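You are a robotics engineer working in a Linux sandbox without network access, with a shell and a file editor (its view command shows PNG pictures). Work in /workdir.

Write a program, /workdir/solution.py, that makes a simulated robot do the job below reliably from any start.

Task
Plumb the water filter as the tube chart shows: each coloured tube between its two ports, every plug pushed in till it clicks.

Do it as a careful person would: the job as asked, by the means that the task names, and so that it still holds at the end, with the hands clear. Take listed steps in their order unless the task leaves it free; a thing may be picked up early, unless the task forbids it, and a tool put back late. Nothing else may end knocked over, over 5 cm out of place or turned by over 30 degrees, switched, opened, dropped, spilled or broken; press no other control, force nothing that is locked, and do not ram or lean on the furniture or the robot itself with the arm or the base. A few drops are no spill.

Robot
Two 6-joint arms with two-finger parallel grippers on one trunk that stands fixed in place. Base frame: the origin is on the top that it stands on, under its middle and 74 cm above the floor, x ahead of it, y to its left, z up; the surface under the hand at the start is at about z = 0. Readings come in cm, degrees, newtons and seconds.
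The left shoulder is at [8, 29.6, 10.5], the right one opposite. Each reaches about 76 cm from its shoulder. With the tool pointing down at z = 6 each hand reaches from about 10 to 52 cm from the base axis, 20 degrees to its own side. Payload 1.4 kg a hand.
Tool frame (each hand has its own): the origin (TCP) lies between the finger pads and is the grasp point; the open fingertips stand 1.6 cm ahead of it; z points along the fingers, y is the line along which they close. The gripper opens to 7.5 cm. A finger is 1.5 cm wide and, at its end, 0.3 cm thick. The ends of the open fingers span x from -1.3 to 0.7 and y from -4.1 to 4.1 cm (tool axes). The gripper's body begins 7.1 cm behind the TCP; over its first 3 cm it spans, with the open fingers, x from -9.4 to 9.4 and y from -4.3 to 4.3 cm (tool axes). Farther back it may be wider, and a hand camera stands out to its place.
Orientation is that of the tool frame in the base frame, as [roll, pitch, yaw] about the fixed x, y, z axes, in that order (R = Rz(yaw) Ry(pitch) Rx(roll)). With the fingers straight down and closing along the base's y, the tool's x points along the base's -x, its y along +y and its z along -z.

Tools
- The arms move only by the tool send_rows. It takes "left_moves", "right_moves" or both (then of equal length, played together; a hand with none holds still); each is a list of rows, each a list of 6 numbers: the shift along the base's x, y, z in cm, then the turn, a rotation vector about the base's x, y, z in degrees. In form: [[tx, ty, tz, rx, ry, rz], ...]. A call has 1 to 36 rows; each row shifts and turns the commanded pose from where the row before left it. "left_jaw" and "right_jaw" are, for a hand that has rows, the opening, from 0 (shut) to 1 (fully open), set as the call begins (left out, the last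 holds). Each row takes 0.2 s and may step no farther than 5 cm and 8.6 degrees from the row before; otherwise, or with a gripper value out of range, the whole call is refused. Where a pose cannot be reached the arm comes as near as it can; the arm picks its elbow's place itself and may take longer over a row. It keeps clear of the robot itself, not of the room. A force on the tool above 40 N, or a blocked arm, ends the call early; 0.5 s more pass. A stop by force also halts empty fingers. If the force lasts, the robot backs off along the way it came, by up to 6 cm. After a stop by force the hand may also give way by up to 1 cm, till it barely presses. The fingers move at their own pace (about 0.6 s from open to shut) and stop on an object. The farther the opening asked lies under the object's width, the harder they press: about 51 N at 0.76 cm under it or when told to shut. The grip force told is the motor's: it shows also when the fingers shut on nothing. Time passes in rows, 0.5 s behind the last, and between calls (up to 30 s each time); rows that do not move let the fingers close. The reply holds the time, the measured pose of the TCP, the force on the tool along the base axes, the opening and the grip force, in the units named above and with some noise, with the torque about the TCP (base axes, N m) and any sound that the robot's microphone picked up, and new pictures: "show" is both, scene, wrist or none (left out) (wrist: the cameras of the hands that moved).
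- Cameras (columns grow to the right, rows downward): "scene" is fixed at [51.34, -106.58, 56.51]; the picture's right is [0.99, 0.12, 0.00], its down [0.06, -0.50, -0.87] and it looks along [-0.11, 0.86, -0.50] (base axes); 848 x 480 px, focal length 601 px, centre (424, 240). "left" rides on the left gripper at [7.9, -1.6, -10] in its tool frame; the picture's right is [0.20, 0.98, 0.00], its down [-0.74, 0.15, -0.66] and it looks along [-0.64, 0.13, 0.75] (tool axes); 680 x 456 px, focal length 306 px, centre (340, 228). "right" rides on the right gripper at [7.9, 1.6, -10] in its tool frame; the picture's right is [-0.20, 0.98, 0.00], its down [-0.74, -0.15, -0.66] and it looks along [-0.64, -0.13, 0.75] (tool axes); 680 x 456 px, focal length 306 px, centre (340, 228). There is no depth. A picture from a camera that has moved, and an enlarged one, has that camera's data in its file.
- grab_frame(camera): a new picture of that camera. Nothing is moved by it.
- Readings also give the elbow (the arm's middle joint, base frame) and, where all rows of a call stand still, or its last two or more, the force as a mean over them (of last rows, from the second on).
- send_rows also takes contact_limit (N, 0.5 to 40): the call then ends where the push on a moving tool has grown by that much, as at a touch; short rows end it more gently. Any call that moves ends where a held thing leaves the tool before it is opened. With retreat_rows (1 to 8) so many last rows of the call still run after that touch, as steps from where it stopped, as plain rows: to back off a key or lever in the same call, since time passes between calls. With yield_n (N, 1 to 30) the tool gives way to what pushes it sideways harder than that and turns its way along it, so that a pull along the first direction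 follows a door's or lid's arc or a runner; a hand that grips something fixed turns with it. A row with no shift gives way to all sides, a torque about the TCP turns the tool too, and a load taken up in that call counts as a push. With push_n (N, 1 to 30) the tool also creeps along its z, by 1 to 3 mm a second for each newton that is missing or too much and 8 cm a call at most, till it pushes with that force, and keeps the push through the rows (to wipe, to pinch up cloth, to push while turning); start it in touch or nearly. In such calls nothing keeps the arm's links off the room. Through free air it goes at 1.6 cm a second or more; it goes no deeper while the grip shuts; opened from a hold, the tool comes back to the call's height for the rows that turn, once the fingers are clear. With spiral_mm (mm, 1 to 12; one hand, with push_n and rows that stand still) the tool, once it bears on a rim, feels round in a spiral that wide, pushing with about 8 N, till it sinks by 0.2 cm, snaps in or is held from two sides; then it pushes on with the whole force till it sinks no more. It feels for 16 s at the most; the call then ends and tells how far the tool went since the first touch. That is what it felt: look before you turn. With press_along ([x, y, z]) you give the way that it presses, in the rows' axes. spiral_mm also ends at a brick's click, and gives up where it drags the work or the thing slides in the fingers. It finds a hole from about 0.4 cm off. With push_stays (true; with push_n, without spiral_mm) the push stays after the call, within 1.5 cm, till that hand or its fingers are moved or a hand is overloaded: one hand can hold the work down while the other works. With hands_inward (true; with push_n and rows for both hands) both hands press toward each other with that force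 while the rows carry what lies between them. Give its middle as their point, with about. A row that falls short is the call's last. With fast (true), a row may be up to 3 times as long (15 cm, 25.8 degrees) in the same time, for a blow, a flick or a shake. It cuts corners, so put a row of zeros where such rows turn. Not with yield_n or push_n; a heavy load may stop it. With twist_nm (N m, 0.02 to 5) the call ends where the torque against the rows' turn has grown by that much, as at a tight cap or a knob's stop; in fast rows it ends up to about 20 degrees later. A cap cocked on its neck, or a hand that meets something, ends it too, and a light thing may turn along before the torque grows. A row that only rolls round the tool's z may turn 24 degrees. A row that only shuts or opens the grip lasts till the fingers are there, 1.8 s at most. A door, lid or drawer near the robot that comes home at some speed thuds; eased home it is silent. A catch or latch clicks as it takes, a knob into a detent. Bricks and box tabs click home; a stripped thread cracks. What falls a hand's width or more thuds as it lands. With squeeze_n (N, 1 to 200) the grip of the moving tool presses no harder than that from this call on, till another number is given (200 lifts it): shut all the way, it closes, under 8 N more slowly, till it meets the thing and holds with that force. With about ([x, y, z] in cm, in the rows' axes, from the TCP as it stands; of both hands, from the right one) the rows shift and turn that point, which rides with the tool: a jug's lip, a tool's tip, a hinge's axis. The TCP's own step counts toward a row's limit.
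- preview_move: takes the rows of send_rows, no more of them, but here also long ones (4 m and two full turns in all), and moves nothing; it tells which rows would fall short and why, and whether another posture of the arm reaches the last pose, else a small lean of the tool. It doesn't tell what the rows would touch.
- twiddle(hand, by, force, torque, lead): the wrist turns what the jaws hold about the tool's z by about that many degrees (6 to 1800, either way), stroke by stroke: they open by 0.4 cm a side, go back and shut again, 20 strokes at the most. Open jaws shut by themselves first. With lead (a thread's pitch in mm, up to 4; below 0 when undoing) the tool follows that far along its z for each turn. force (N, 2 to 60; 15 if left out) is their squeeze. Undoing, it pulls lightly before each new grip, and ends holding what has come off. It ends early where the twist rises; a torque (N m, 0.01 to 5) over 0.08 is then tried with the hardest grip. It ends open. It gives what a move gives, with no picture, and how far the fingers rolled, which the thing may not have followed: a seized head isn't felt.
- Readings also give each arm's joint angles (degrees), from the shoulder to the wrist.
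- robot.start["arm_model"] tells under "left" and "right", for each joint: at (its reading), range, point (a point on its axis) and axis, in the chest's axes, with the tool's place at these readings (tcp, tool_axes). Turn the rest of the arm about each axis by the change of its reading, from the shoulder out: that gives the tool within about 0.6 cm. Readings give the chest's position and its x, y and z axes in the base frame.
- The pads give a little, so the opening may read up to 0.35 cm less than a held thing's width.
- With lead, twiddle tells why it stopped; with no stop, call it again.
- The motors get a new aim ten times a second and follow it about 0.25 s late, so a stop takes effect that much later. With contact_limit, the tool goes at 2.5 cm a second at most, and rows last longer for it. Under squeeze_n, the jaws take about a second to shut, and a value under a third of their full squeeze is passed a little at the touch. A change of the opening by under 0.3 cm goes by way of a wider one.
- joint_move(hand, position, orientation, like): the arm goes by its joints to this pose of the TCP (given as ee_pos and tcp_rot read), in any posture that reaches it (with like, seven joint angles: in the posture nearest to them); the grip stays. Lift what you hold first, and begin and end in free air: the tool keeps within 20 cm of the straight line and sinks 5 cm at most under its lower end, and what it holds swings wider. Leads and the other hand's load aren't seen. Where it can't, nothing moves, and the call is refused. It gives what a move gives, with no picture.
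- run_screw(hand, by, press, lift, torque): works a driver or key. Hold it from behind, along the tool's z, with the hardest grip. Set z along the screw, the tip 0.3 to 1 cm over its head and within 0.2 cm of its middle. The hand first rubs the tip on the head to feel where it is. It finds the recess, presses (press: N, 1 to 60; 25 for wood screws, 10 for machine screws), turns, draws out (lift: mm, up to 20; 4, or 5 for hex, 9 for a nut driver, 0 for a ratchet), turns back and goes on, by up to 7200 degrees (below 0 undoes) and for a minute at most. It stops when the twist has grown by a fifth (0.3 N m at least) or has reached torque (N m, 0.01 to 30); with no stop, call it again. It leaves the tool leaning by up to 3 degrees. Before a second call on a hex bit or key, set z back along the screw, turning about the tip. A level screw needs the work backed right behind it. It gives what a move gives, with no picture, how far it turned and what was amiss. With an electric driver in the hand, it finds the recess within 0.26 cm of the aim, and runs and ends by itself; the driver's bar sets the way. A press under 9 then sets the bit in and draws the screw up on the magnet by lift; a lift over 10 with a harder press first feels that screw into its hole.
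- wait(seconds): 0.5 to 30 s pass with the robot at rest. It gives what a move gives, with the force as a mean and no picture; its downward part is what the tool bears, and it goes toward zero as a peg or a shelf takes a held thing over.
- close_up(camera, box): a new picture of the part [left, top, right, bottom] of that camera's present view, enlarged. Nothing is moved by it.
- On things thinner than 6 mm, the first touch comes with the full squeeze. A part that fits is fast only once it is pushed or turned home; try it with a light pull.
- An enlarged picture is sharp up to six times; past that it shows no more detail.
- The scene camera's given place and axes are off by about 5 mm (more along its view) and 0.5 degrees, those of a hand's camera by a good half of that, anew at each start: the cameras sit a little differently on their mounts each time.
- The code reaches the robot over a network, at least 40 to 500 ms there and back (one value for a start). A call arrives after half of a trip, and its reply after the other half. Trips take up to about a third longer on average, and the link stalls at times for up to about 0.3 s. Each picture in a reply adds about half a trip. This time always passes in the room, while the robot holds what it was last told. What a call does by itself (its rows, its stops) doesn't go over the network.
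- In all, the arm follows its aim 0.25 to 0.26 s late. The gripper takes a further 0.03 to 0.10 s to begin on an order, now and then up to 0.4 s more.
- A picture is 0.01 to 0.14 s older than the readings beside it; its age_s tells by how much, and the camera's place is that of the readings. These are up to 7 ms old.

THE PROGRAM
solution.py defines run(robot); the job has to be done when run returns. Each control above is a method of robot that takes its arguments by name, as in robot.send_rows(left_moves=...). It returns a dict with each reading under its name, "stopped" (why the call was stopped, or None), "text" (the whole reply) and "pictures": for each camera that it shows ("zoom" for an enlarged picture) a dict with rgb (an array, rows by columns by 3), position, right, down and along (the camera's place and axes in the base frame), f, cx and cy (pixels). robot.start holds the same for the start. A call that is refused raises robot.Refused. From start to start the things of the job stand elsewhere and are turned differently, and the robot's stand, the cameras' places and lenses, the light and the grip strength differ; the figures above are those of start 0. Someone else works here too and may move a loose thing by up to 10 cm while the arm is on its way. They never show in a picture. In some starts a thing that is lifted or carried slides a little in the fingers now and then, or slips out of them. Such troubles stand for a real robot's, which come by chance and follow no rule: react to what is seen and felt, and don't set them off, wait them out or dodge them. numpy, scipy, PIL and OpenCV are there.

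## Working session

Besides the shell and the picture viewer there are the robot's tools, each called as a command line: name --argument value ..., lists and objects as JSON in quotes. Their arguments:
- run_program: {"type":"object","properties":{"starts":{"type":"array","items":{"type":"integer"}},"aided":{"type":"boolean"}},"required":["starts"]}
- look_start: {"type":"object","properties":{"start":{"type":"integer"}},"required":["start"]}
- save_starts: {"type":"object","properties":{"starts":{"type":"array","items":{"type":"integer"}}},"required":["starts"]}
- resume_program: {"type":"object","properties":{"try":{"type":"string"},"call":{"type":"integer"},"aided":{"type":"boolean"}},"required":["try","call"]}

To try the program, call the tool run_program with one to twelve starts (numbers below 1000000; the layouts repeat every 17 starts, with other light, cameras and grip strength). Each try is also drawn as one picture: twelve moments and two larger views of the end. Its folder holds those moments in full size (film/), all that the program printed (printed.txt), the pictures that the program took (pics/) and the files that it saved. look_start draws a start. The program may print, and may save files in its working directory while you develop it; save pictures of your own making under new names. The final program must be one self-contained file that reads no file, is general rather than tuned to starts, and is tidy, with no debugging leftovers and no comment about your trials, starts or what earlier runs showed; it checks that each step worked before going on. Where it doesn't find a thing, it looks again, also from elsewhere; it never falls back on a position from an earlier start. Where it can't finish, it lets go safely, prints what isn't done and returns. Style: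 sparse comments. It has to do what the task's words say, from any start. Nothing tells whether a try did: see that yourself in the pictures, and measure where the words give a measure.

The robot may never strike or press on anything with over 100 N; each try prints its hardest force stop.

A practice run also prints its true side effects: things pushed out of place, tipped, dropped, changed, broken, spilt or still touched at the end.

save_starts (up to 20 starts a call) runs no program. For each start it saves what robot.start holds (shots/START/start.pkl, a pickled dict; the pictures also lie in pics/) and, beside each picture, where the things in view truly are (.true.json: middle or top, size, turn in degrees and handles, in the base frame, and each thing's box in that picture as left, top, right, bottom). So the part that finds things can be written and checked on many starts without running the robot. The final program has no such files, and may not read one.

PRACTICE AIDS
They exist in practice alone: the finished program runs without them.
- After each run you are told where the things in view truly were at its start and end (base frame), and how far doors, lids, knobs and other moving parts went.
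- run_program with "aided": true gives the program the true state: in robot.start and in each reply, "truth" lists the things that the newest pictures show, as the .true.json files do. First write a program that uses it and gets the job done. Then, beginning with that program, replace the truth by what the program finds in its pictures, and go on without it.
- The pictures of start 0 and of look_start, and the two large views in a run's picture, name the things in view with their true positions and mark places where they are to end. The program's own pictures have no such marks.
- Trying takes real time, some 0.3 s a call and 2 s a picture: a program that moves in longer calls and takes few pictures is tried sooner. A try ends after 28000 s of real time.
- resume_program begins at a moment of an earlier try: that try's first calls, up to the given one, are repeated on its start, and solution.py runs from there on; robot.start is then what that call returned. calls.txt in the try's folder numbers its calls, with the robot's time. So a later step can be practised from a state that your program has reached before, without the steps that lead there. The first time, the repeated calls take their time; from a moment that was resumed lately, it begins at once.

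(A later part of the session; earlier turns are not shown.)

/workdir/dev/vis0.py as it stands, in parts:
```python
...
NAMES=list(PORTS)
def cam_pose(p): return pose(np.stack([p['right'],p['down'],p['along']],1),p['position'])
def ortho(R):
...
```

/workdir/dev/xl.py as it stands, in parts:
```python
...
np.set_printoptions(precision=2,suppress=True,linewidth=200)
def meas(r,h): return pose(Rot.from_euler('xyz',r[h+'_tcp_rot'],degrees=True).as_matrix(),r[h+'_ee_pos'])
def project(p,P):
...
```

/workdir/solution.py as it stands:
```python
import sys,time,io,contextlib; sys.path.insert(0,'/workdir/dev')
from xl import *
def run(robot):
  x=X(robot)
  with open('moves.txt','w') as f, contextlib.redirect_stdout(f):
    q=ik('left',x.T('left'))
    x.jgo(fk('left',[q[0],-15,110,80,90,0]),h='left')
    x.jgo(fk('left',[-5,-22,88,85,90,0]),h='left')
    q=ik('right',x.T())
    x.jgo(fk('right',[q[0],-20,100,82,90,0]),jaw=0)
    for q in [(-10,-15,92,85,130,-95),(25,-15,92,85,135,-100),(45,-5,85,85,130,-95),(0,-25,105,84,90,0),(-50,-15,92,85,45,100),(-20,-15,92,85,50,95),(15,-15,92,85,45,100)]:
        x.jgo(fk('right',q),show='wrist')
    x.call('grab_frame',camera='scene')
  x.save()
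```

run_program --starts '[2,3,5,6,10,11,12,13]'

```text
start 2: the program ran to its end; ended at 33 s after 11 calls; force stops 0; side effects: none; picture: runs/008_start2/film.png
truly, at the start (base frame, cm): red tube middle [38.3, -61.5, 0.4]; red tube plug middle [33.8, -53.3, 0.8], turned 16.0 degrees; red tube plug middle [38.9, -52.2, 0.8], turned -172.0 degrees; orange tube middle [46.1, 9.3, 0.4]; orange tube plug middle [44.4, -0.7, 0.8], turned 175.0 degrees; orange tube plug middle [49.5, -0.2, 0.8], turned 16.0 degrees; yellow tube middle [18.7, -61.7, 0.4]; yellow tube plug middle [15.3, -52.2, 0.8], turned 10.0 degrees; yellow tube plug middle [20.4, -51.7, 0.8], turned -179.0 degrees; green tube middle [21.2, 10.5, 0.4]; blue tube middle [34.9, 6.3, 0.5]; blue tube plug middle [32.6, -0.7, 0.8], turned 178.0 degrees; black tube middle [53.3, -59.7, 0.4]; black tube plug middle [51.9, -49.5, 0.8], turned -2.0 degrees; black tube plug middle [57.1, -50.2, 0.8], turned 169.0 degrees; water filter unit middle [33.9, -26.4, 3.0], turned -94.0 degrees
truly, at the end (base frame, cm): red tube middle [38.3, -61.5, 0.4]; red tube plug middle [33.8, -53.3, 0.8], turned 16.0 degrees; red tube plug middle [38.9, -52.2, 0.8], turned -172.0 degrees; orange tube middle [46.1, 9.3, 0.4]; orange tube plug middle [44.4, -0.7, 0.8], turned 175.0 degrees; orange tube plug middle [49.5, -0.2, 0.8], turned 16.0 degrees; yellow tube middle [18.7, -61.7, 0.4]; yellow tube plug middle [15.3, -52.2, 0.8], turned 10.0 degrees; yellow tube plug middle [20.4, -51.7, 0.8], turned -179.0 degrees; green tube middle [21.2, 10.5, 0.4]; green tube plug middle [17.5, 0.9, 0.8], turned 168.0 degrees; green tube plug middle [22.7, 0.4, 0.8], turned 0.0 degrees; blue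 tube middle [34.9, 6.3, 0.5]; blue tube plug middle [32.6, -0.7, 0.8], turned 178.0 degrees; blue tube plug middle [37.8, -0.4, 0.8], turned 6.0 degrees; black tube middle [53.3, -59.7, 0.4]

start 3: the program ran to its end; ended at 33 s after 11 calls; force stops 0; side effects: none; picture: runs/008_start3/film.png
truly, at the start (base frame, cm): red tube middle [65.0, -42.4, 0.4]; red tube plug middle [57.7, -36.6, 0.8], turned 39.0 degrees; red tube plug middle [61.9, -33.6, 0.8], turned -149.0 degrees; orange tube middle [24.5, 25.5, 0.4]; orange tube plug middle [26.4, 15.6, 0.8], turned -165.0 degrees; orange tube plug middle [31.0, 17.9, 0.8], turned 37.0 degrees; yellow tube middle [55.7, -52.8, 0.4]; yellow tube plug middle [48.7, -45.5, 0.8], turned 33.0 degrees; yellow tube plug middle [53.3, -43.0, 0.8], turned -156.0 degrees; green tube middle [6.7, 6.1, 0.4]; green tube plug middle [9.6, -3.8, 0.8], turned -154.0 degrees; green tube plug middle [14.0, -1.1, 0.8], turned 37.0 degrees; blue tube middle [16.1, 10.8, 0.5]; blue tube plug middle [19.8, 4.5, 0.8], turned -133.0 degrees; blue tube plug middle [23.0, 8.6, 0.8], turned 55.0 degrees; black tube middle [75.1, -32.0, 0.4]
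truly, at the end (base frame, cm): red tube middle [65.0, -42.4, 0.4]; red tube plug middle [57.7, -36.6, 0.8], turned 39.0 degrees; red tube plug middle [61.9, -33.6, 0.8], turned -149.0 degrees; orange tube middle [24.5, 25.5, 0.4]; orange tube plug middle [26.4, 15.6, 0.8], turned -165.0 degrees; orange tube plug middle [31.0, 17.9, 0.8], turned 37.0 degrees; yellow tube middle [55.7, -52.8, 0.4]; yellow tube plug middle [48.7, -45.5, 0.8], turned 33.0 degrees; yellow tube plug middle [53.3, -43.0, 0.8], turned -156.0 degrees; green tube middle [6.7, 6.1, 0.4]; green tube plug middle [9.6, -3.8, 0.8], turned -154.0 degrees; green tube plug middle [14.0, -1.1, 0.8], turned 37.0 degrees; blue tube middle [16.1, 10.8, 0.5]; blue tube plug middle [19.8, 4.5, 0.8], turned -133.0 degrees; blue tube plug middle [23.0, 8.6, 0.8], turned 55.0 degrees; black tube middle [75.1, -32.0, 0.4]

start 5: the program ran to its end; ended at 32 s after 11 calls; force stops 0; side effects: none; picture: runs/008_start5/film.png
truly, at the start (base frame, cm): red tube middle [37.0, -66.4, 0.4]; red tube plug middle [34.4, -57.5, 0.8], turned 3.0 degrees; red tube plug middle [39.6, -57.5, 0.8], turned 175.0 degrees; orange tube middle [46.5, 13.5, 0.4]; orange tube plug middle [44.1, 3.7, 0.8], turned 171.0 degrees; orange tube plug middle [49.3, 3.8, 0.8], turned 12.0 degrees; yellow tube middle [23.9, -66.6, 0.4]; yellow tube plug middle [22.2, -56.7, 0.8], turned -1.0 degrees; yellow tube plug middle [27.4, -57.2, 0.8], turned 170.0 degrees; green tube middle [29.6, 11.4, 0.4]; green tube plug middle [28.5, 1.2, 0.8], turned -15.0 degrees; blue tube middle [39.2, 8.2, 0.5]; blue tube plug middle [34.1, 3.0, 0.8], turned 152.0 degrees; black tube middle [46.7, -66.7, 0.4];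 black tube plug middle [42.9, -57.2, 0.8], turned 12.0 degrees; black tube plug middle [48.1, -56.5, 0.8], turned -177.0 degrees
truly, at the end (base frame, cm): red tube middle [37.0, -66.4, 0.4]; red tube plug middle [34.4, -57.5, 0.8], turned 3.0 degrees; red tube plug middle [39.6, -57.5, 0.8], turned 175.0 degrees; orange tube middle [46.5, 13.5, 0.4]; orange tube plug middle [44.1, 3.7, 0.8], turned 171.0 degrees; orange tube plug middle [49.3, 3.8, 0.8], turned 12.0 degrees; yellow tube middle [23.9, -66.6, 0.4]; yellow tube plug middle [22.2, -56.7, 0.8], turned -1.0 degrees; yellow tube plug middle [27.4, -57.2, 0.8], turned 170.0 degrees; green tube middle [29.6, 11.4, 0.4]; green tube plug middle [23.6, 3.1, 0.8], turned 154.0 degrees; green tube plug middle [28.5, 1.2, 0.8], turned -15.0 degrees; blue tube middle [39.2, 8.2, 0.5]; blue tube plug middle [34.1, 3.0, 0.8], turned 152.0 degrees; blue tube plug middle [38.9, 0.9, 0.8], turned -20.0 degrees; black tube middle [46.7, -66.7, 0.4]

start 6: the program ran to its end; ended at 30 s after 11 calls; force stops 0; side effects: none; picture: runs/008_start6/film.png
truly, at the start (base frame, cm): red tube middle [63.7, -44.1, 0.4]; red tube plug middle [57.8, -36.9, 0.8], turned 27.0 degrees; red tube plug middle [62.5, -34.9, 0.8], turned -161.0 degrees; orange tube middle [19.0, 16.0, 0.4]; orange tube plug middle [27.2, 10.1, 0.8], turned -122.0 degrees; orange tube plug middle [29.0, 14.9, 0.8], turned 80.0 degrees; yellow tube middle [57.5, -49.3, 0.4]; yellow tube plug middle [49.5, -43.2, 0.8], turned 42.0 degrees; yellow tube plug middle [53.6, -40.0, 0.8], turned -147.0 degrees; green tube middle [9.6, 2.0, 0.6]; green tube plug middle [4.9, -7.0, 0.7], turned 168.0 degrees; green tube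 plug middle [9.4, -8.1, 0.7], turned 165.0 degrees; blue tube middle [13.3, 2.4, 0.8]; blue tube plug middle [20.0, -0.7, 0.8], turned 60.0 degrees; blue tube plug middle [20.2, 4.7, 0.8], turned 90.0 degrees; black tube middle [74.6, -31.2, 0.4]
truly, at the end (base frame, cm): red tube middle [63.7, -44.1, 0.4]; red tube plug middle [57.8, -36.9, 0.8], turned 27.0 degrees; red tube plug middle [62.5, -34.9, 0.8], turned -161.0 degrees; orange tube middle [19.0, 16.0, 0.4]; orange tube plug middle [27.2, 10.1, 0.8], turned -122.0 degrees; orange tube plug middle [29.0, 14.9, 0.8], turned 80.0 degrees; yellow tube middle [57.5, -49.3, 0.4]; yellow tube plug middle [49.5, -43.2, 0.8], turned 42.0 degrees; yellow tube plug middle [53.6, -40.0, 0.8], turned -147.0 degrees; green tube middle [9.6, 2.0, 0.6]; green tube plug middle [4.9, -7.0, 0.7], turned 168.0 degrees; green tube plug middle [9.4, -8.1, 0.7], turned 165.0 degrees; blue tube middle [13.3, 2.4, 0.8]; blue tube plug middle [20.0, -0.7, 0.8], turned 60.0 degrees; blue tube plug middle [20.2, 4.7, 0.8], turned 90.0 degrees; black tube middle [74.6, -31.2, 0.4]

start 10: the program ran to its end; ended at 34 s after 11 calls; force stops 0; side effects: none; picture: runs/008_start10/film.png
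truly, at the start (base frame, cm): red tube middle [39.7, -66.7, 0.4]; red tube plug middle [34.5, -58.9, 0.8], turned 21.0 degrees; red tube plug middle [39.5, -57.4, 0.8], turned -167.0 degrees; orange tube middle [44.9, 12.6, 0.4]; orange tube plug middle [44.4, 2.5, 0.8], turned -178.0 degrees; orange tube plug middle [49.5, 3.6, 0.8], turned 24.0 degrees; yellow tube middle [21.2, -58.7, 0.4]; yellow tube plug middle [15.2, -50.6, 0.8], turned 26.0 degrees; yellow tube plug middle [20.0, -48.7, 0.8], turned -163.0 degrees; green tube middle [26.0, 13.5, 0.6]; blue tube middle [31.7, 4.7, 0.5]; blue tube plug middle [30.6, -2.5, 0.8], turned -170.0 degrees; blue tube plug middle [35.7, -1.4, 0.8], turned 99.0 degrees; black tube middle [47.8, -67.3, 0.4]; black tube plug middle [44.6, -57.5, 0.8], turned 8.0 degrees; black tube plug middle [49.8, -57.2, 0.8], turned 179.0 degrees
truly, at the end (base frame, cm): red tube middle [39.7, -66.7, 0.4]; red tube plug middle [34.5, -58.9, 0.8], turned 21.0 degrees; red tube plug middle [39.5, -57.4, 0.8], turned -167.0 degrees; orange tube middle [44.9, 12.6, 0.4]; orange tube plug middle [44.4, 2.5, 0.8], turned -178.0 degrees; orange tube plug middle [49.5, 3.6, 0.8], turned 24.0 degrees; yellow tube middle [21.2, -58.7, 0.4]; yellow tube plug middle [15.2, -50.6, 0.8], turned 26.0 degrees; yellow tube plug middle [20.0, -48.7, 0.8], turned -163.0 degrees; green tube middle [26.0, 13.5, 0.6]; green tube plug middle [26.0, 3.2, 0.8], turned -166.0 degrees; green tube plug middle [30.8, 4.6, 0.8], turned -113.0 degrees; blue tube middle [31.7, 4.7, 0.5]; blue tube plug middle [30.6, -2.5, 0.8], turned -170.0 degrees; blue tube plug middle [35.7, -1.4, 0.8], turned 99.0 degrees; black tube middle [47.8, -67.3, 0.4]

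start 11: the program ran to its end; ended at 31 s after 11 calls; force stops 0; side effects: none; picture: runs/008_start11/film.png
truly, at the start (base frame, cm): red tube middle [64.6, -44.1, 0.4]; red tube plug middle [55.7, -41.4, 0.8], turned 61.0 degrees; red tube plug middle [58.6, -37.1, 0.8], turned -128.0 degrees; orange tube middle [26.2, 21.8, 0.4]; orange tube plug middle [29.1, 12.1, 0.8], turned -159.0 degrees; orange tube plug middle [33.5, 14.8, 0.8], turned 42.0 degrees; yellow tube middle [42.2, -50.8, 0.4]; yellow tube plug middle [32.1, -51.3, 0.8], turned 82.0 degrees; yellow tube plug middle [33.2, -46.2, 0.8], turned -107.0 degrees; green tube middle [6.4, 4.0, 0.4]; green tube plug middle [7.4, -6.2, 0.8], turned -165.0 degrees; green tube plug middle [12.3, -4.3, 0.8], turned 27.0 degrees; blue tube middle [11.8, 11.4, 0.5]; blue tube plug middle [13.8, 4.4, 0.8], turned -147.0 degrees; black tube middle [72.2, -33.4, 0.4]; black tube plug middle [62.4, -30.4, 0.8], turned 63.0 degrees
truly, at the end (base frame, cm): red tube middle [64.6, -44.1, 0.4]; red tube plug middle [55.7, -41.4, 0.8], turned 61.0 degrees; red tube plug middle [58.6, -37.1, 0.8], turned -128.0 degrees; orange tube middle [26.2, 21.8, 0.4]; orange tube plug middle [29.1, 12.1, 0.8], turned -159.0 degrees; orange tube plug middle [33.5, 14.8, 0.8], turned 42.0 degrees; yellow tube middle [42.2, -50.8, 0.4]; yellow tube plug middle [32.1, -51.3, 0.8], turned 82.0 degrees; yellow tube plug middle [33.2, -46.2, 0.8], turned -107.0 degrees; green tube middle [6.4, 4.0, 0.4]; green tube plug middle [7.4, -6.2, 0.8], turned -165.0 degrees; green tube plug middle [12.3, -4.3, 0.8], turned 27.0 degrees; blue tube middle [11.8, 11.4, 0.5]; blue tube plug middle [13.8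, 4.4, 0.8], turned -147.0 degrees; blue tube plug middle [18.0, 7.5, 0.8], turned 41.0 degrees; black tube middle [72.2, -33.4, 0.4]

start 12: the program ran to its end; ended at 32 s after 11 calls; force stops 0; side effects: none; picture: runs/008_start12/film.png
truly, at the start (base frame, cm): red tube middle [38.8, -61.3, 0.4]; red tube plug middle [35.1, -52.9, 0.8], turned 11.0 degrees; red tube plug middle [39.4, -52.2, 0.8], turned -171.0 degrees; orange tube middle [44.9, 11.9, 0.4]; orange tube plug middle [46.3, 1.9, 0.8], turned -168.0 degrees; orange tube plug middle [51.1, 3.9, 0.8], turned 34.0 degrees; yellow tube middle [13.8, -53.3, 0.4]; yellow tube plug middle [17.7, -44.0, 0.8], turned 168.0 degrees; green tube middle [20.3, 8.1, 0.4]; green tube plug middle [19.3, -2.1, 0.8], turned -176.0 degrees; green tube plug middle [24.5, -1.3, 0.8], turned 15.0 degrees; blue tube middle [32.7, 4.4, 0.5]; blue tube plug middle [32.5, -2.9, 0.8], turned -164.0 degrees; blue tube plug middle [37.4, -1.1, 0.8], turned 24.0 degrees; black tube middle [50.6, -62.3, 0.6]; black tube plug middle [51.0, -52.4, 0.8], turned -57.0 degrees
truly, at the end (base frame, cm): red tube middle [38.8, -61.3, 0.4]; red tube plug middle [35.1, -52.9, 0.8], turned 11.0 degrees; red tube plug middle [39.4, -52.2, 0.8], turned -171.0 degrees; orange tube middle [44.9, 11.9, 0.4]; orange tube plug middle [46.3, 1.9, 0.8], turned -168.0 degrees; orange tube plug middle [51.1, 3.9, 0.8], turned 34.0 degrees; yellow tube middle [13.8, -53.3, 0.4]; green tube middle [20.3, 8.1, 0.4]; green tube plug middle [19.3, -2.1, 0.8], turned -176.0 degrees; green tube plug middle [24.5, -1.3, 0.8], turned 15.0 degrees; blue tube middle [32.7, 4.4, 0.5]; blue tube plug middle [32.5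, -2.9, 0.8], turned -164.0 degrees; blue tube plug middle [37.4, -1.1, 0.8], turned 24.0 degrees; black tube middle [50.6, -62.3, 0.6]; black tube plug middle [51.0, -52.4, 0.8], turned -57.0 degrees; black tube plug middle [48.3, -52.6, 0.8], turned -101.0 degrees

start 13: the program ran to its end; ended at 32 s after 11 calls; force stops 0; side effects: none; picture: runs/008_start13/film.png
truly, at the start (base frame, cm): red tube middle [63.1, -38.7, 0.4]; red tube plug middle [54.7, -34.6, 0.8], turned 52.0 degrees; red tube plug middle [58.3, -30.8, 0.8], turned -137.0 degrees; orange tube middle [18.4, 19.4, 0.4]; orange tube plug middle [23.5, 10.7, 0.8], turned -145.0 degrees; orange tube plug middle [27.1, 14.4, 0.8], turned 56.0 degrees; yellow tube middle [47.0, -40.4, 0.4]; yellow tube plug middle [36.9, -41.6, 0.8], turned 87.0 degrees; yellow tube plug middle [37.7, -36.4, 0.8], turned -102.0 degrees; green tube middle [-2.3, -7.0, 0.4]; green tube plug middle [5.9, -13.1, 0.8], turned -117.0 degrees; green tube plug middle [7.8, -8.3, 0.8], turned 74.0 degrees; blue tube middle [12.0, 11.4, 0.5]; blue tube plug middle [14.4, 4.5, 0.8], turned -143.0 degrees; blue tube plug middle [18.4, 7.9, 0.8], turned 44.0 degrees; black tube middle [71.5, -30.5, 0.4]
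truly, at the end (base frame, cm): red tube middle [63.1, -38.7, 0.4]; red tube plug middle [54.7, -34.6, 0.8], turned 52.0 degrees; red tube plug middle [58.3, -30.8, 0.8], turned -137.0 degrees; orange tube middle [18.4, 19.4, 0.4]; orange tube plug middle [23.5, 10.7, 0.8], turned -145.0 degrees; orange tube plug middle [27.1, 14.4, 0.8], turned 56.0 degrees; yellow tube middle [47.0, -40.4, 0.4]; yellow tube plug middle [36.9, -41.6, 0.8], turned 87.0 degrees; yellow tube plug middle [37.7, -36.4, 0.8], turned -102.0 degrees; green tube middle [-2.3, -7.0, 0.4]; green tube plug middle [5.9, -13.1, 0.8], turned -117.0 degrees; green tube plug middle [7.8, -8.3, 0.8], turned 74.0 degrees; blue tube middle [12.0, 11.4, 0.5]; blue tube plug middle [14.4, 4.5, 0.8], turned -143.0 degrees; blue tube plug middle [18.4, 7.9, 0.8], turned 44.0 degrees; black tube middle [71.5, -30.5, 0.4]
```

```bash
cd /workdir/runs; grep -h "hand\|F \[-\?[5-9]\|F \[-\?[0-9][0-9]" 008*/moves.txt | cut -c1-200
```

```text
(no output)
```

```bash
mkdir -p /workdir/parts && cd /workdir/parts
cat > p1_geometry.py <<'EOF'
"""Plumbs the water filter as its tube chart shows.

The right arm calibrates itself on the filter's ports. For each tube it then picks one plug
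at a slant (turning the tube on the table first if need be), pushes it into its port, and
takes the other plug, which hangs beside it, to the second port. Units: cm, degrees, newtons.
"""
import cv2
import numpy as np
from scipy import ndimage
from scipy.optimize import least_squares
from scipy.spatial.transform import Rotation

UP = np.array([0., 0., 1.])

# The arms
SHOULDER = {'left': np.array([6., 30., 10.5]), 'right': np.array([6., -30., 10.5])}
UPPER, FORE, FORE_ANGLE = 26.4, np.hypot(24.5, 6.0), np.degrees(np.arctan2(6.0, 24.5))
WRIST, TOOL_X, TOOL_Z = 7.4, 4.4, 16.63
Q_LOW = np.array([-140., -70, 24, -88, 2, -118])
Q_HIGH = np.array([140., 118, 175, 88, 178, 118])
JAW = 7.5

# The filter, in its own frame: origin under its middle, x away from the labels' reader
PORT_TOP = 6.1
PORTS = {
    'FEED': (-5.02, 17.73), 'SEDIMENT OUT': (-8.5, 11.16), 'CARBON OUT': (-8.5, 4.16),
    'PUMP OUT': (-8.5, -2.84), 'WASTE': (-8.5, -8.93), 'PURE': (-8.5, -12.73),
    'TAP': (-3.5, -17.43), 'DRAIN': (8.5, -17.43), 'MEMBRANE IN': (8.5, -10.83),
    'PUMP IN': (8.5, -2.84), 'CARBON IN': (8.5, 4.16), 'SEDIMENT IN': (8.5, 11.16)}
PORT_NAMES = list(PORTS)
PORT_XYZ = np.array([(*PORTS[name], PORT_TOP) for name in PORT_NAMES])
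BOARD_HALF = np.array([12.5, 20.5, 0.5])
CARTRIDGES = (11.16, 4.16, -2.84, -10.83)


def unit(v):
    v = np.asarray(v, float)
    return v / np.maximum(np.linalg.norm(v, axis=-1, keepdims=True), 1e-12)


def norm(v):
    return np.linalg.norm(v, axis=-1)


def heading(degrees):
    a = np.radians(degrees)
    return np.stack([np.cos(a), np.sin(a), np.zeros_like(a)], -1)


def azimuth(v):
    return np.degrees(np.arctan2(v[..., 1], v[..., 0]))


def angle(a, b):
    return np.degrees(np.arccos(np.clip((unit(a) * unit(b)).sum(-1), -1, 1)))


def wrap(degrees):
    return (degrees + 180) % 360 - 180


def turn(v):
    """Rotation matrices for rotation vectors."""
    v = np.asarray(v, float)
    return Rotation.from_rotvec(np.radians(v.reshape(-1, 3))).as_matrix().reshape(v.shape + (3,))


def turn_vector(R):
    return np.degrees(Rotation.from_matrix(R).as_rotvec())


def turn_onto(a, b):
    return turn(unit(np.cross(a, b)) * angle(a, b)[..., None])


def pose(R, p):
    R, p = np.asarray(R, float), np.asarray(p, float)
    T = np.zeros(np.broadcast_shapes(R.shape[:-2], p.shape[:-1]) + (4, 4))
    T[..., :3, :3], T[..., :3, 3], T[..., 3, 3] = R, p, 1
    return T


def nudge(v):
    return pose(turn(v[3:]), v[:3])


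def flat_pose(x, y, yaw):
    return pose(turn([0, 0, yaw]), [x, y, 0])


def shifted(T, d):
    return pose(T[..., :3, :3], T[..., :3, 3] + d)


def inverse(T):
    R = np.swapaxes(T[..., :3, :3], -1, -2)
    return pose(R, -(R @ T[..., :3, 3:])[..., 0])


def apply(T, points):
    """Points (k, 3) or one point, moved by one pose or by each of many."""
    points = np.asarray(points, float)
    moved = points @ np.swapaxes(T[..., :3, :3], -1, -2)
    return moved + (T[..., None, :3, 3] if T.ndim > 2 and points.ndim > 1 else T[..., :3, 3])


def grid(*axes):
    return [g.ravel() for g in np.meshgrid(*axes, indexing='ij')]


def links(hand, q):
    """Shoulder, elbow, forearm root, wrist and wrist centre, and the tool's pose."""
    q = np.radians(np.asarray(q, float))
    out = heading(np.degrees(q[..., 0]))
    side = np.cross(UP, out)

    def ray(a):
        return np.sin(a)[..., None] * out + np.cos(a)[..., None] * UP

    bend, pitch = q[..., 1] + q[..., 2], q[..., 1] + q[..., 2] + q[..., 3]
    shoulder = SHOULDER[hand] + 2 * out
    elbow = shoulder + UPPER * ray(q[..., 1])
    root = elbow + 6 * ray(bend - np.pi / 2)
    wrist = root + 24.5 * ray(bend)
    centre = wrist + WRIST * ray(pitch)
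    s, c = np.sin(q[..., 4:5]), np.cos(q[..., 4:5])
    z = s * ray(pitch) + c * side
    x = np.cos(q[..., 5:6]) * ray(pitch + np.pi / 2) + np.sin(q[..., 5:6]) * (s * side - c * ray(pitch))
    T = pose(np.stack([x, np.cross(z, x), z], -1), centre + TOOL_X * x + TOOL_Z * z)
    return (shoulder, elbow, root, wrist, centre, ray(pitch - np.pi / 2)), T


def forward(hand, q):
    return links(hand, q)[1]


def joints(hand, T):
    """Joint angles (elbow up, signs as on the right arm) for tool poses; nan where out of reach."""
    x, z = T[..., :3, 0], T[..., :3, 2]
    w = T[..., :3, 3] - TOOL_X * x - TOOL_Z * z - SHOULDER[hand]
    q1 = np.arctan2(w[..., 1], w[..., 0])
    c, s = np.cos(q1), np.sin(q1)
    z_out, z_side = c * z[..., 0] + s * z[..., 1], c * z[..., 1] - s * z[..., 0]
    x_out, x_side = c * x[..., 0] + s * x[..., 1], c * x[..., 1] - s * x[..., 0]
    pitch = np.arctan2(z_out, z[..., 2]) % (2 * np.pi)
    lean = np.arcsin(np.clip(z_side, -1, 1))
    along = np.sin(pitch) * x_out + np.cos(pitch) * x[..., 2]
    roll = np.arctan2(x_side * np.cos(lean) - along * np.sin(lean),
                      np.cos(pitch) * x_out - np.sin(pitch) * x[..., 2])
    r = np.hypot(w[..., 0], w[..., 1]) - 2 - WRIST * np.sin(pitch)
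    h = w[..., 2] - WRIST * np.cos(pitch)
    with np.errstate(invalid='ignore'):
        bend = np.arccos((r * r + h * h - UPPER ** 2 - FORE ** 2) / (2 * UPPER * FORE))
    q2 = np.arctan2(r, h) - np.arctan2(FORE * np.sin(bend), UPPER + FORE * np.cos(bend))
    q3 = bend + np.radians(FORE_ANGLE)
    return np.degrees(np.stack([q1, q2, q3, pitch - q2 - q3, np.pi / 2 - lean, roll], -1))


def joint_room(q):
    return np.nan_to_num(np.minimum(q - Q_LOW, Q_HIGH - q), nan=-99).min(-1)


def tool_axes(axis, closing, theta):
    """The tool's axes when a plug along `axis` lies theta degrees from its z toward its x."""
    y = unit(closing - (closing * axis).sum(-1, keepdims=True) * axis)
    t = np.radians(theta)[..., None]
    z = np.cos(t) * axis - np.sin(t) * np.cross(y, axis)
    return np.stack([np.cross(y, z), np.broadcast_to(y, z.shape), z], -1)


EOF
cat > p2_calibration.py <<'EOF'
class View:
    """A picture, with the pose of its camera."""

    def __init__(self, picture, camera, q=None, gap=None):
        self.rgb = picture['rgb']
        self.f, self.centre = picture['f'], np.array([picture['cx'], picture['cy']])
        self.size = np.array(self.rgb.shape[1::-1])
        self.camera, self.q, self.gap = camera, q, gap
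        self.hidden = np.zeros(self.rgb.shape[:2], np.uint8)

    def project(self, points, camera=None):
        local = apply(inverse(self.camera if camera is None else camera), points)
        return self.centre + self.f * local[..., :2] / np.maximum(local[..., 2:], 1e-2)

    def ray(self, uv):
        d = (np.asarray(uv, float) - self.centre) / self.f
        return unit(np.concatenate([d, np.ones_like(d[..., :1])], -1) @ self.camera[:3, :3].T)

    def sample(self, image, uv, outside=np.nan):
        """Values of an image of this view at the pixels uv (rows, columns, 2)."""
        uv = np.clip(uv, -1e4, 1e4).astype(np.float32) - 0.5
        return cv2.remap(image, uv[..., 0], uv[..., 1], cv2.INTER_LINEAR, borderValue=(outside,) * 4)

    def sees(self, points):
        uv = np.floor(np.clip(self.project(points), -1e4, 1e4)).astype(int)
        inside = ((uv >= 1) & (uv < self.size - 1)).all(-1)
        uv = np.clip(uv, 0, self.size - 1)
        return inside & (self.hidden[uv[..., 1], uv[..., 0]] == 0)

    def hide(self, points, pad=0):
        """Marks the convex hull of these points as out of sight."""
        local = apply(inverse(self.camera), points)
        if (local[:, 2] > 1).sum() > 2:
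            hull = cv2.convexHull(np.clip(self.project(points[local[:, 2] > 1]), -2e4, 2e4).astype(np.int32))
            cv2.fillConvexPoly(self.hidden, hull, 1)
            if pad >= 1:
                cv2.polylines(self.hidden, [hull], True, 1, int(2 * pad))

    def pixels(self):
        """The picture in floats, nan where it is hidden."""
        image = self.rgb.astype(np.float32)
        image[self.hidden > 0] = np.nan
        return image


def disc(inner, outer, step):
    n = int(1 / step) + 1
    r = np.hypot(*np.mgrid[-n:n + 1, -n:n + 1]) * step
    k = np.clip((outer - r) / step + 0.5, 0, 1) * (np.clip((r - inner) / step + 0.5, 0, 1) if inner else 1)
    return (k / k.sum()).astype(np.float32)


def port_likeness(grey, step):
    """How much each place of a top view looks like a dark hole in an even collar; and the contrast."""
    known, grey = np.isfinite(grey).astype(np.float32), np.nan_to_num(grey)

    def stats(kernel):
        mean = cv2.filter2D(grey, -1, kernel)
        return mean, np.sqrt(np.maximum(cv2.filter2D(grey * grey, -1, kernel) - mean ** 2, 0))

    collar, collar_spread = stats(disc(0.42, 0.8, step))
    contrast = collar - cv2.filter2D(grey, -1, disc(0, 0.3, step))
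    score = contrast / (collar_spread + 0.5 * stats(disc(0, 0.22, step))[1] + 0.06 * collar + 1)
    return score * (cv2.filter2D(known, -1, disc(0, 0.8, step)) > 0.999), contrast


def port_candidates(view, frame, half):
    step = 0.08
    x, y = np.meshgrid(np.arange(-half[0], half[0], step), np.arange(-half[1], half[1], step), indexing='ij')
    points = apply(frame, np.stack([x, y, np.full_like(x, PORT_TOP)], -1))
    score = port_likeness(view.sample(view.pixels().mean(2), view.project(points)), step)[0]
    peaks = np.argwhere((score == cv2.dilate(score, np.ones((13, 13)))) & (score > 1.0))
    peaks = peaks[np.argsort(-score[tuple(peaks.T)])[:24]]
    return points[tuple(peaks.T)], score[tuple(peaks.T)]


def locate_ports(view, ports, reach):
    """Indices and pixels of the ports that are seen within `reach` of where they should be."""
    step, grey = 0.025, view.pixels().mean(2)
    m = int(reach / step)
    n = m + 42
    x, y = np.mgrid[-n:n + 1, -n:n + 1] * step
    found, pixels = [], []
    for i in np.flatnonzero(view.sees(ports)):
        if angle(view.camera[:3, 3] - ports[i], UP) > 62:
            continue
        patch = view.sample(grey, view.project(ports[i] + np.stack([x, y, 0 * x], -1)))
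        score, contrast = (a[n - m:n + m + 1, n - m:n + m + 1] for a in port_likeness(patch, step))
        if score.max() < 1.2:
            continue
        a, b = np.unravel_index((contrast * (score > 0.6 * score.max())).argmax(), score.shape)
        if 0 < a < 2 * m and 0 < b < 2 * m:
            offset = [peak_offset(contrast[a - 1:a + 2, b]) + a - m, peak_offset(contrast[a, b - 1:b + 2]) + b - m, 0]
            found.append(i)
            pixels.append(view.project(ports[i] + step * np.array(offset)))
    return np.array(found, int), np.array(pixels).reshape(-1, 2)


def peak_offset(three):
    a, b, c = three
    return np.clip(0.5 * (a - c) / np.minimum(a - 2 * b + c, -1e-9), -1, 1)


def resect(view, points, pixels, shift, tilt):
    """The camera pose that shows points at pixels, near the view's own; and each point's error."""
    weight = 0.2 / np.repeat([shift, tilt], 3)

    def errors(v):
        return np.r_[(view.project(points, view.camera @ nudge(v)) - pixels).ravel() * 306 / view.f, v * weight]

    fit = least_squares(errors, np.zeros(6), loss='soft_l1', f_scale=0.5)
    return view.camera @ nudge(fit.x), norm(fit.fun[:-6].reshape(-1, 2))


def find_board(view, near=None):
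    """The filter's pose as this view shows it, with the ports seen and their pixels; or None."""
    frame, half = (flat_pose(38, -22, 0), (34, 40)) if near is None else (near, (24, 32))
    points, score = port_candidates(view, frame, half)
    if len(points) < 4:
        return None
    seen, model = points[:, 0] + 1j * points[:, 1], PORT_XYZ[:, 0] + 1j * PORT_XYZ[:, 1]
    a, b, i, j = grid(*map(np.arange, (len(seen), len(seen), 12, 12)))
    a, b, i, j = (k[(a < b) & (i != j) & (b < 12)] for k in (a, b, i, j))
    scale = (seen[a] - seen[b]) / (model[i] - model[j])
    keep = (abs(abs(scale) - 1) < 0.15) & (scale.real > 0) & (abs(model[i] - model[j]) > 6)
    scale, origin = scale[keep], (seen[a] - scale * model[i])[keep]
    miss = abs((origin[:, None] + scale[:, None] * model)[:, :, None] - seen)
    votes = (np.clip(1 - miss / 1.5, 0, 1) * np.minimum(score, 2.5)).max(2).sum(1)
    best, read = None, view.camera
    for k in np.argsort(-votes)[:40:4]:
        board = flat_pose(origin[k].real, origin[k].imag, np.degrees(np.angle(scale[k])))
        ports, matched = apply(board, PORT_XYZ), miss[k].min(1) < 1.3
        if matched.sum() < 4:
            continue
        view.camera = resect(view, ports[matched], view.project(points[miss[k].argmin(1)[matched]]), 2, 5)[0]
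        found, pixels = locate_ports(view, ports, 0.3)
        if len(found) >= 4:
            error = resect(view, ports[found], pixels, 2, 5)[1]
            good = error < 0.6
            if best is None or good.sum() > len(best[1]):
                best = board, found[good], pixels[good]
        view.camera = read
    return best


class Calibration:
    """Where one arm's tool and camera truly are for a reading, and where the filter is.

    The unknowns: the tilt and height of the arm's foot, the joints' offsets, the camera's
    mount, the joints' sag under the arm's weight, and the filter's place on the table.
    """
    SPREAD = np.r_[0.8, 0.8, 0.3, [0.8] * 3, [2.5] * 3, [0.35] * 3, [0.3] * 3, 0.06, 0.1, 0.5, 0.5, 30, 30, 30]
    USUAL = np.r_[np.zeros(15), 0.03, 0.08, 0.4, 0.4, 0, 0, 0]
    SHAKE = np.repeat([0.06, 0.15], 3)

    def __init__(self, hand, mount):
        self.hand, self.given_mount = hand, mount
        self.values, self.sightings = self.USUAL.copy(), []

    @property
    def board(self):
        return flat_pose(*self.values[19:])

    @property
    def mount(self):
        return self.given_mount @ nudge(self.values[9:15])

    def foot(self, v):
        R = turn([v[0], v[1], 0])
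        return pose(R, SHOULDER[self.hand] - R @ SHOULDER[self.hand] + v[2] * UP)

    def bias(self, q, v):
        (shoulder, elbow, _, wrist, centre, outward), T = links(self.hand, q)
        side = np.cross(UP, heading(q[..., 0]))
        hand = centre + 5 * T[..., :3, 2]

        def lever(point, pivot, axis):
            return -0.1 * (np.cross(point - pivot, UP) * axis).sum(-1)

        load = np.stack([1.7 * lever(elbow, shoulder, side) + lever(wrist, shoulder, side) + 1.2 * lever(hand, shoulder, side),
                         lever(wrist, elbow, side) + 1.2 * lever(hand, elbow, side),
                         1.2 * lever(hand, wrist, side), 1.2 * lever(hand, centre, -outward)], -1)
        none = np.zeros_like(load[..., :1])
        return v[3:9] + np.concatenate([none, load * v[15:19], none], -1)

    def tool(self, q, v=None):
        v = self.values if v is None else v
        return self.foot(v) @ forward(self.hand, q + self.bias(q, v))

    def reading(self, T):
        """The joint readings at which the tool truly has the pose T."""
        q = joints(self.hand, inverse(self.foot(self.values)) @ T)
        return q - self.bias(q, self.values)

    def note(self, view, found, pixels):
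        ports = apply(self.board, PORT_XYZ[found])
        here = view.project(ports)
        J = np.stack([(view.project(ports, view.camera @ nudge(d)) - here).ravel() for d in np.diag(self.SHAKE)], 1)
        noise = 0.15 * np.sqrt(view.f / 306)
        whiten = np.linalg.inv(np.linalg.cholesky(J @ J.T + noise ** 2 * np.eye(len(J))))
        self.sightings.append((view.q, PORT_XYZ[found], (pixels - view.centre) / view.f, whiten * view.f))

    def fit(self):
        q = np.array([s[0] for s in self.sightings])

        def errors(v):
            seen_from = inverse(self.tool(q, v) @ self.given_mount @ nudge(v[9:15])) @ flat_pose(*v[19:])
            out = [((v - self.USUAL) / self.SPREAD)[:19]]
            for T, (_, ports, slopes, whiten) in zip(seen_from, self.sightings):
                local = apply(T, ports)
                out.append(whiten @ (local[:, :2] / local[:, 2:] - slopes).ravel())
            return np.concatenate(out)

        self.values = least_squares(errors, self.values, loss='soft_l1', f_scale=3, x_scale=self.SPREAD,
                                    max_nfev=40).x


def reading_pose(reply, hand):
    return pose(Rotation.from_euler('xyz', reply[hand + '_tcp_rot'], degrees=True).as_matrix(), reply[hand + '_ee_pos'])


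def camera_pose(picture):
    axes = np.stack([picture['right'], picture['down'], picture['along']], 1)
    return pose(Rotation.from_matrix(axes).as_matrix(), picture['position'])


EOF
cat > ../dev/build.py <<'EOF'
import glob,sys
def source(): return ''.join(open(f).read() for f in sorted(glob.glob('/workdir/parts/p*.py'))).rstrip()+'\n'
if __name__=='__main__':
    s=source()
    open('/workdir/dev/core.py','w').write(s)
    if len(sys.argv)>1:
        extra=''.join('\n\n'+open(f).read() for f in sys.argv[1:] if f!='final')
        open('/workdir/solution.py','w').write(s+extra)
EOF
cd ../dev; python3 build.py; cat > t1.py <<'EOF'
from core import *
import pickle,glob,time,sys
np.set_printoptions(precision=2,suppress=True,linewidth=200)
def load(d):
    log=pickle.load(open(d+'/log.pkl','rb')); out=[]
    for name,k,r in log:
        if 'right' in r.get('pictures',{}) and 'time' in r: out.append(r)
    return out
def mkviews(rs,cal=None):
    if cal is None:
        r=rs[0]; cal=Calibration('right',inverse(reading_pose(r,'right'))@camera_pose(r['pictures']['right']))
    vs=[]
    for r in rs:
        p=r['pictures']['right']; q=joints('right',camera_pose(p)@inverse(cal.given_mount))
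        vs.append(View(p,cal.tool(q)@cal.mount,q,r['right_grip_width']))
    return cal,vs
def calibrate(cal,vs):
    fs=[find_board(v) for v in vs]
    n=[0 if f is None else len(f[1]) for f in fs]
    k=int(np.argmax(n)); B=fs[k][0]; cal.values[19:]=B[0,3],B[1,3],azimuth(B[:3,0])
    cal.note(vs[k],*fs[k][1:]); 
    for v,f,m in zip(vs,fs,n):
        if v is not vs[k] and m>=5 and norm(f[0][:3,3]-B[:3,3])<6: cal.note(v,*f[1:])
    cal.fit()
    m=[]
    for it in range(2):
        cal.sightings=[];m=[]
        for v in vs:
            v.camera=cal.tool(v.q)@cal.mount
            f,px=locate_ports(v,apply(cal.board,PORT_XYZ),.8 if it==0 else .4); m.append(len(f))
            if len(f)>=2: cal.note(v,f,px)
        cal.fit()
    for v in vs: v.camera=cal.tool(v.q)@cal.mount
    return n,m
if __name__=='__main__':
  out={}
  for d in sorted(glob.glob('../runs/00[78]_*')):
    t=time.time(); cal,vs=mkviews(load(d)); n,m=calibrate(cal,vs)
    e=[];e2=[]
    for v in vs:
        P=apply(cal.board,PORT_XYZ); f,px=locate_ports(v,P,.4)
        if len(f)>=3: e.append(np.abs(v.project(P[f])-px).max()); e2.append(resect(v,P[f],px,.3,1)[1].max())
    print(d[-7:],n,m,'%.1fs'%(time.time()-t),'maxerr %.2f %.2f'%(max(e),max(e2)),'\n   ',cal.values)
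    out[int(d.split('start')[1])]=(d,cal)
  pickle.dump(out,open('cals.pkl','wb'))
  cal=out[12][1]; _,vs=mkviews(load('../runs/006_start12'),cal); E=[]
  for v in vs:
        P=apply(cal.board,PORT_XYZ); f,px=locate_ports(v,P,.6)
        if len(f)>=4:
            C,e=resect(v,P[f],px,.3,1); T=C@inverse(cal.mount); T0=cal.tool(v.q); E.append(np.r_[T[:3,3]-T0[:3,3],turn_vector(T[:3,:3]@T0[:3,:3].T)])
  print(len(E),np.mean(E,0),np.std(E,0),np.abs(E).max(0))
EOF
python3 t1.py
```

```text
_start0 [2, 2, 7, 10, 9, 9, 8, 3, 2] [1, 3, 7, 11, 9, 9, 8, 4, 2] 34.9s maxerr 1.52 0.70 
    [  0.08  -0.92  -0.1   -0.    -0.08   0.4    2.15  -1.88   0.69  -0.19   0.26  -0.35  -0.01   0.28   0.3    0.03   0.11   0.41   0.43  28.08 -24.77  43.79]
_start1 [0, 4, 7, 10, 11, 10, 8, 0, 3] [0, 3, 7, 10, 11, 10, 8, 3, 0] 28.4s maxerr 1.24 0.25 
    [ -0.54  -1.     0.09   0.     0.46  -0.23  -5.43  -0.85   1.54   0.07  -0.03  -0.27   0.33   0.02   0.03   0.01   0.06   0.29   0.26  39.1  -27.58  -9.  ]
_start9 [0, 0, 0, 9, 7, 12, 10, 7, 0] [0, 0, 3, 9, 7, 12, 10, 7, 2] 28.1s maxerr 2.08 0.16 
    [  0.07  -0.48  -0.01  -0.    -0.12   0.03   1.35   1.09  -1.85   0.     0.11  -0.34   0.06   0.07   0.03   0.03   0.08   0.44   0.35  35.37 -17.57  48.2 ]
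start10 [0, 9, 10, 11, 10, 8, 4] [2, 9, 10, 11, 11, 8, 4] 23.8s maxerr 3.07 2.96 
    [ -0.18  -0.44  -0.21   0.    -0.92   0.54   3.02   0.09  -0.22  -0.3    0.    -0.54   0.05  -0.04   0.02   0.01   0.13   0.46   0.52  36.   -28.75   3.4 ]
start11 [0, 4, 9, 7, 12, 11, 6] [0, 4, 9, 7, 12, 11, 6] 26.6s maxerr 1.68 0.23 
    [  0.11  -0.96  -0.09  -0.    -0.03  -0.02  -0.24   1.9   -2.8   -0.17   0.06  -0.25   0.11  -0.08  -0.08   0.07   0.08   0.44   0.44  37.38 -15.65  45.37]
start12 [0, 7, 11, 11, 10, 8, 0] [3, 7, 11, 11, 10, 8, 3] 26.2s maxerr 1.39 0.35 
    [  0.04  -0.86  -0.23  -0.    -0.22   0.51   1.66   2.5   -3.23   0.48   0.18   0.16  -0.1    0.14  -0.03   0.04   0.12   0.42   0.3   35.86 -29.15  -3.09]
start13 [0, 0, 9, 5, 12, 12, 7] [0, 3, 9, 6, 12, 12, 7] 18.9s maxerr 1.68 0.18 
    [  0.17  -0.23  -0.05  -0.    -0.35  -0.38  -4.93  -0.11   1.6   -0.08  -0.05  -0.13  -0.09   0.02   0.06   0.05   0.04   0.34   0.4   42.56 -12.7   45.17]
_start2 [4, 7, 9, 12, 9, 8, 3] [3, 7, 9, 12, 9, 8, 2] 30.2s maxerr 1.10 0.15 
    [ -0.2   -0.97  -0.13   0.    -0.06   0.18  -0.61  -2.38   1.95   0.09  -0.01  -0.13  -0.02   0.13   0.13   0.06   0.09   0.38   0.39  33.78 -25.79  -2.94]
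_start3 [0, 0, 9, 7, 12, 10, 6] [0, 4, 9, 7, 12, 10, 6] 21.3s maxerr 1.84 0.28 
    [  0.2   -1.63  -0.11  -0.     0.62   0.48   1.58   0.06  -0.24  -0.17   0.17   0.    -0.12   0.07   0.1    0.05   0.12   0.43   0.41  35.37 -17.41  41.15]
_start5 [4, 9, 10, 11, 9, 8, 0] [4, 9, 10, 11, 9, 8, 3] 18.1s maxerr 1.49 0.40 
    [ -0.08  -1.05  -0.26   0.    -0.23   0.78   4.08   1.59  -2.8   -0.17  -0.22  -0.     0.19   0.09   0.06   0.04   0.15   0.42   0.43  33.83 -28.62  -5.08]
_start6 [0, 4, 9, 5, 11, 12, 8] [0, 3, 9, 5, 11, 12, 8] 18.5s maxerr 1.96 0.18 
    [ -0.03  -0.42  -0.12   0.    -0.33  -0.23  -4.54   1.72   2.24   0.01  -0.25   0.23   0.09  -0.12  -0.07   0.05   0.06   0.33   0.22  43.18 -13.06  47.33]
30 [ 0.04 -0.    0.    0.   -0.02  0.  ] [0.05 0.07 0.05 0.09 0.19 0.14] [0.17 0.12 0.2  0.28 0.67 0.27]
```

```bash
cd /workdir/dev
cat > t2.py <<'EOF'
from t1 import *
cals=pickle.load(open('cals.pkl','rb')); cal=cals[12][1]
_,v1=mkviews(load('../runs/006_start12'),cal); _,v2=mkviews(load('../runs/003_start12') if False else load(cals[12][0]),cal)
st=pickle.load(open('../shots/12/start.pkl','rb')); _,v3=mkviews([st],cal)
FINGER=np.array([(0.55,0,1.6),(0.55,.2,1.6),(-.3,0,1.6),(-.3,.2,1.6),(.75,0,-5.2),(.75,2.2,-5.2),(-4,0,-3.1),(-4,1.6,-3.1),(.75,2.2,-6.2),(.75,0,-6.2)])
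ims=[]
for v in [v1[4],v2[3],v3[0]]:
    im=cv2.resize(v.rgb[...,::-1],None,fx=1.5,fy=1.5,interpolation=cv2.INTER_CUBIC).copy(); im=(255*(im/255.)**.6).astype(np.uint8)
    T=cal.tool(v.q)
    for s in (1,-1):
        P=(FINGER+[0,v.gap/2,0])*[1,s,1]
        u=v.project(apply(T,P))*1.5
        for a in u: cv2.circle(im,tuple(int(x) for x in a),2,(0,0,255),-1)
    for z in (-6,-7,-8):
        u=v.project(apply(T,[(.8,y,z) for y in range(-6,7)]))*1.5
        for a in u: cv2.circle(im,tuple(int(x) for x in a),1,(0,255,0),-1)
    ims.append(im[200:,100:950]); print(v.gap)
cv2.imwrite('../pics/a.png',np.vstack([np.hstack(ims[:2]),np.hstack([ims[2],ims[2]*0])]))
EOF
python3 t2.py
```

```text
1.56
0.0
7.49
```

View /workdir/pics/a.png

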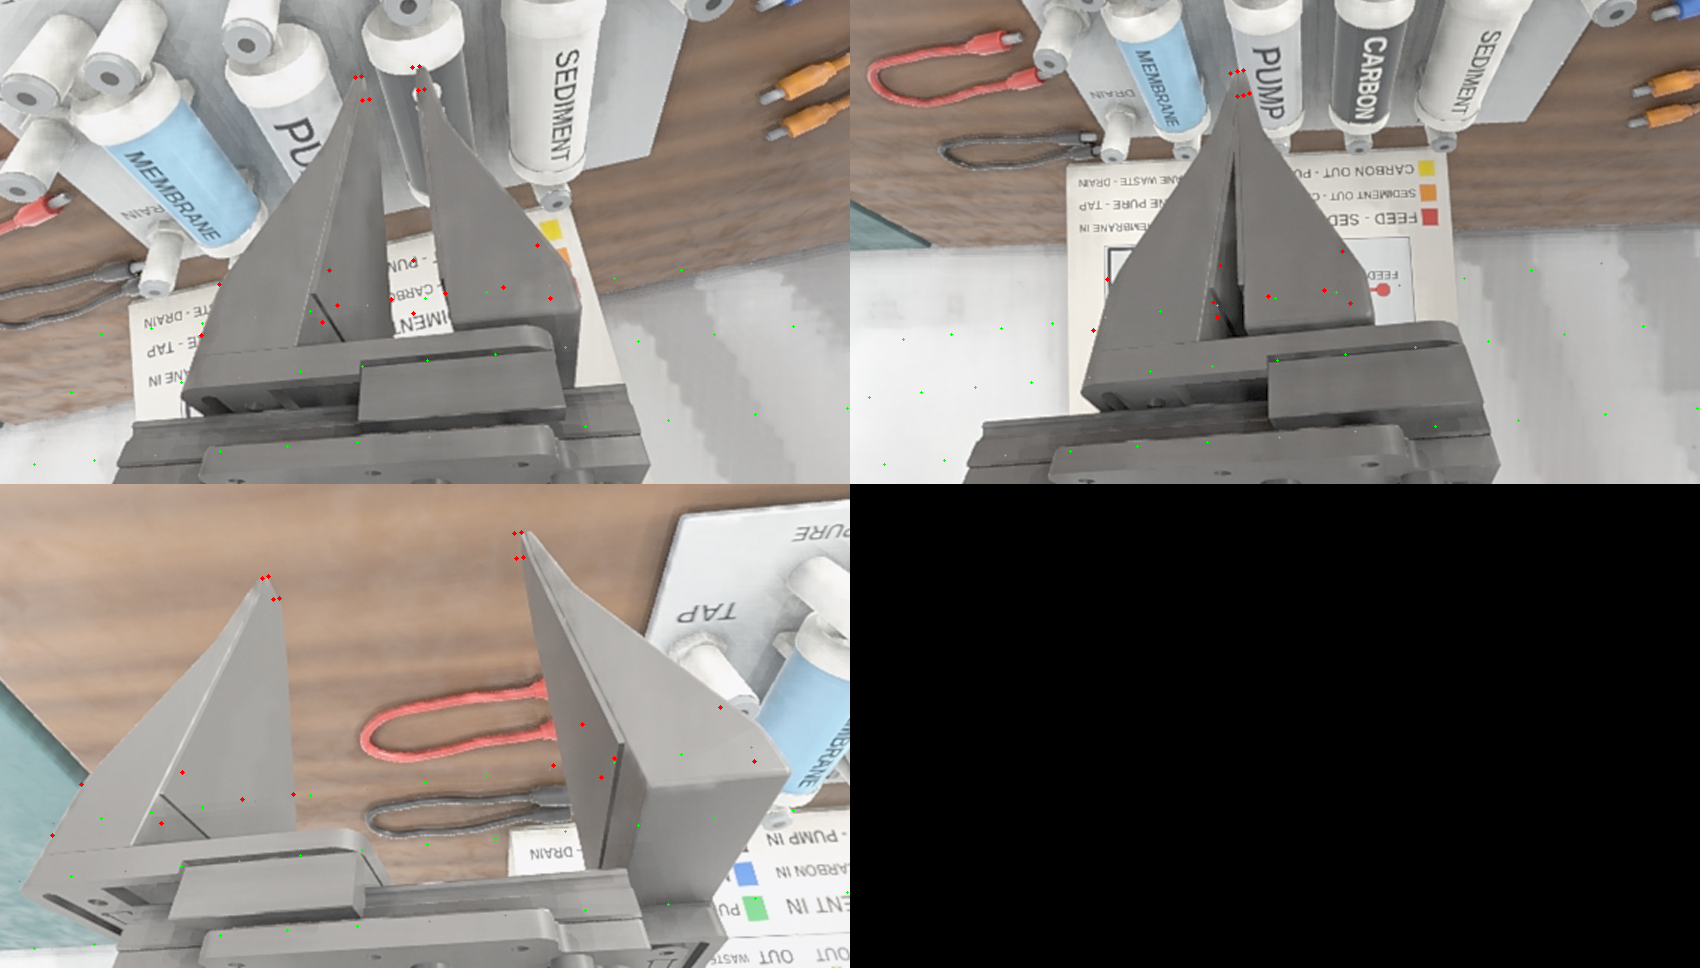

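```bash
cd /workdir/dev; cat > t3.py <<'EOF'
from t1 import *
cals=pickle.load(open('cals.pkl','rb'))
ims=[]
for s,k in ((9,3),(13,2)):
    d,cal=cals[s]; _,vs=mkviews(load(d),cal); ims.append(vs[k].rgb[...,::-1])
cv2.imwrite('../pics/a.png',np.hstack(ims))
EOF
python3 t3.py
```

```text
(no output)
```

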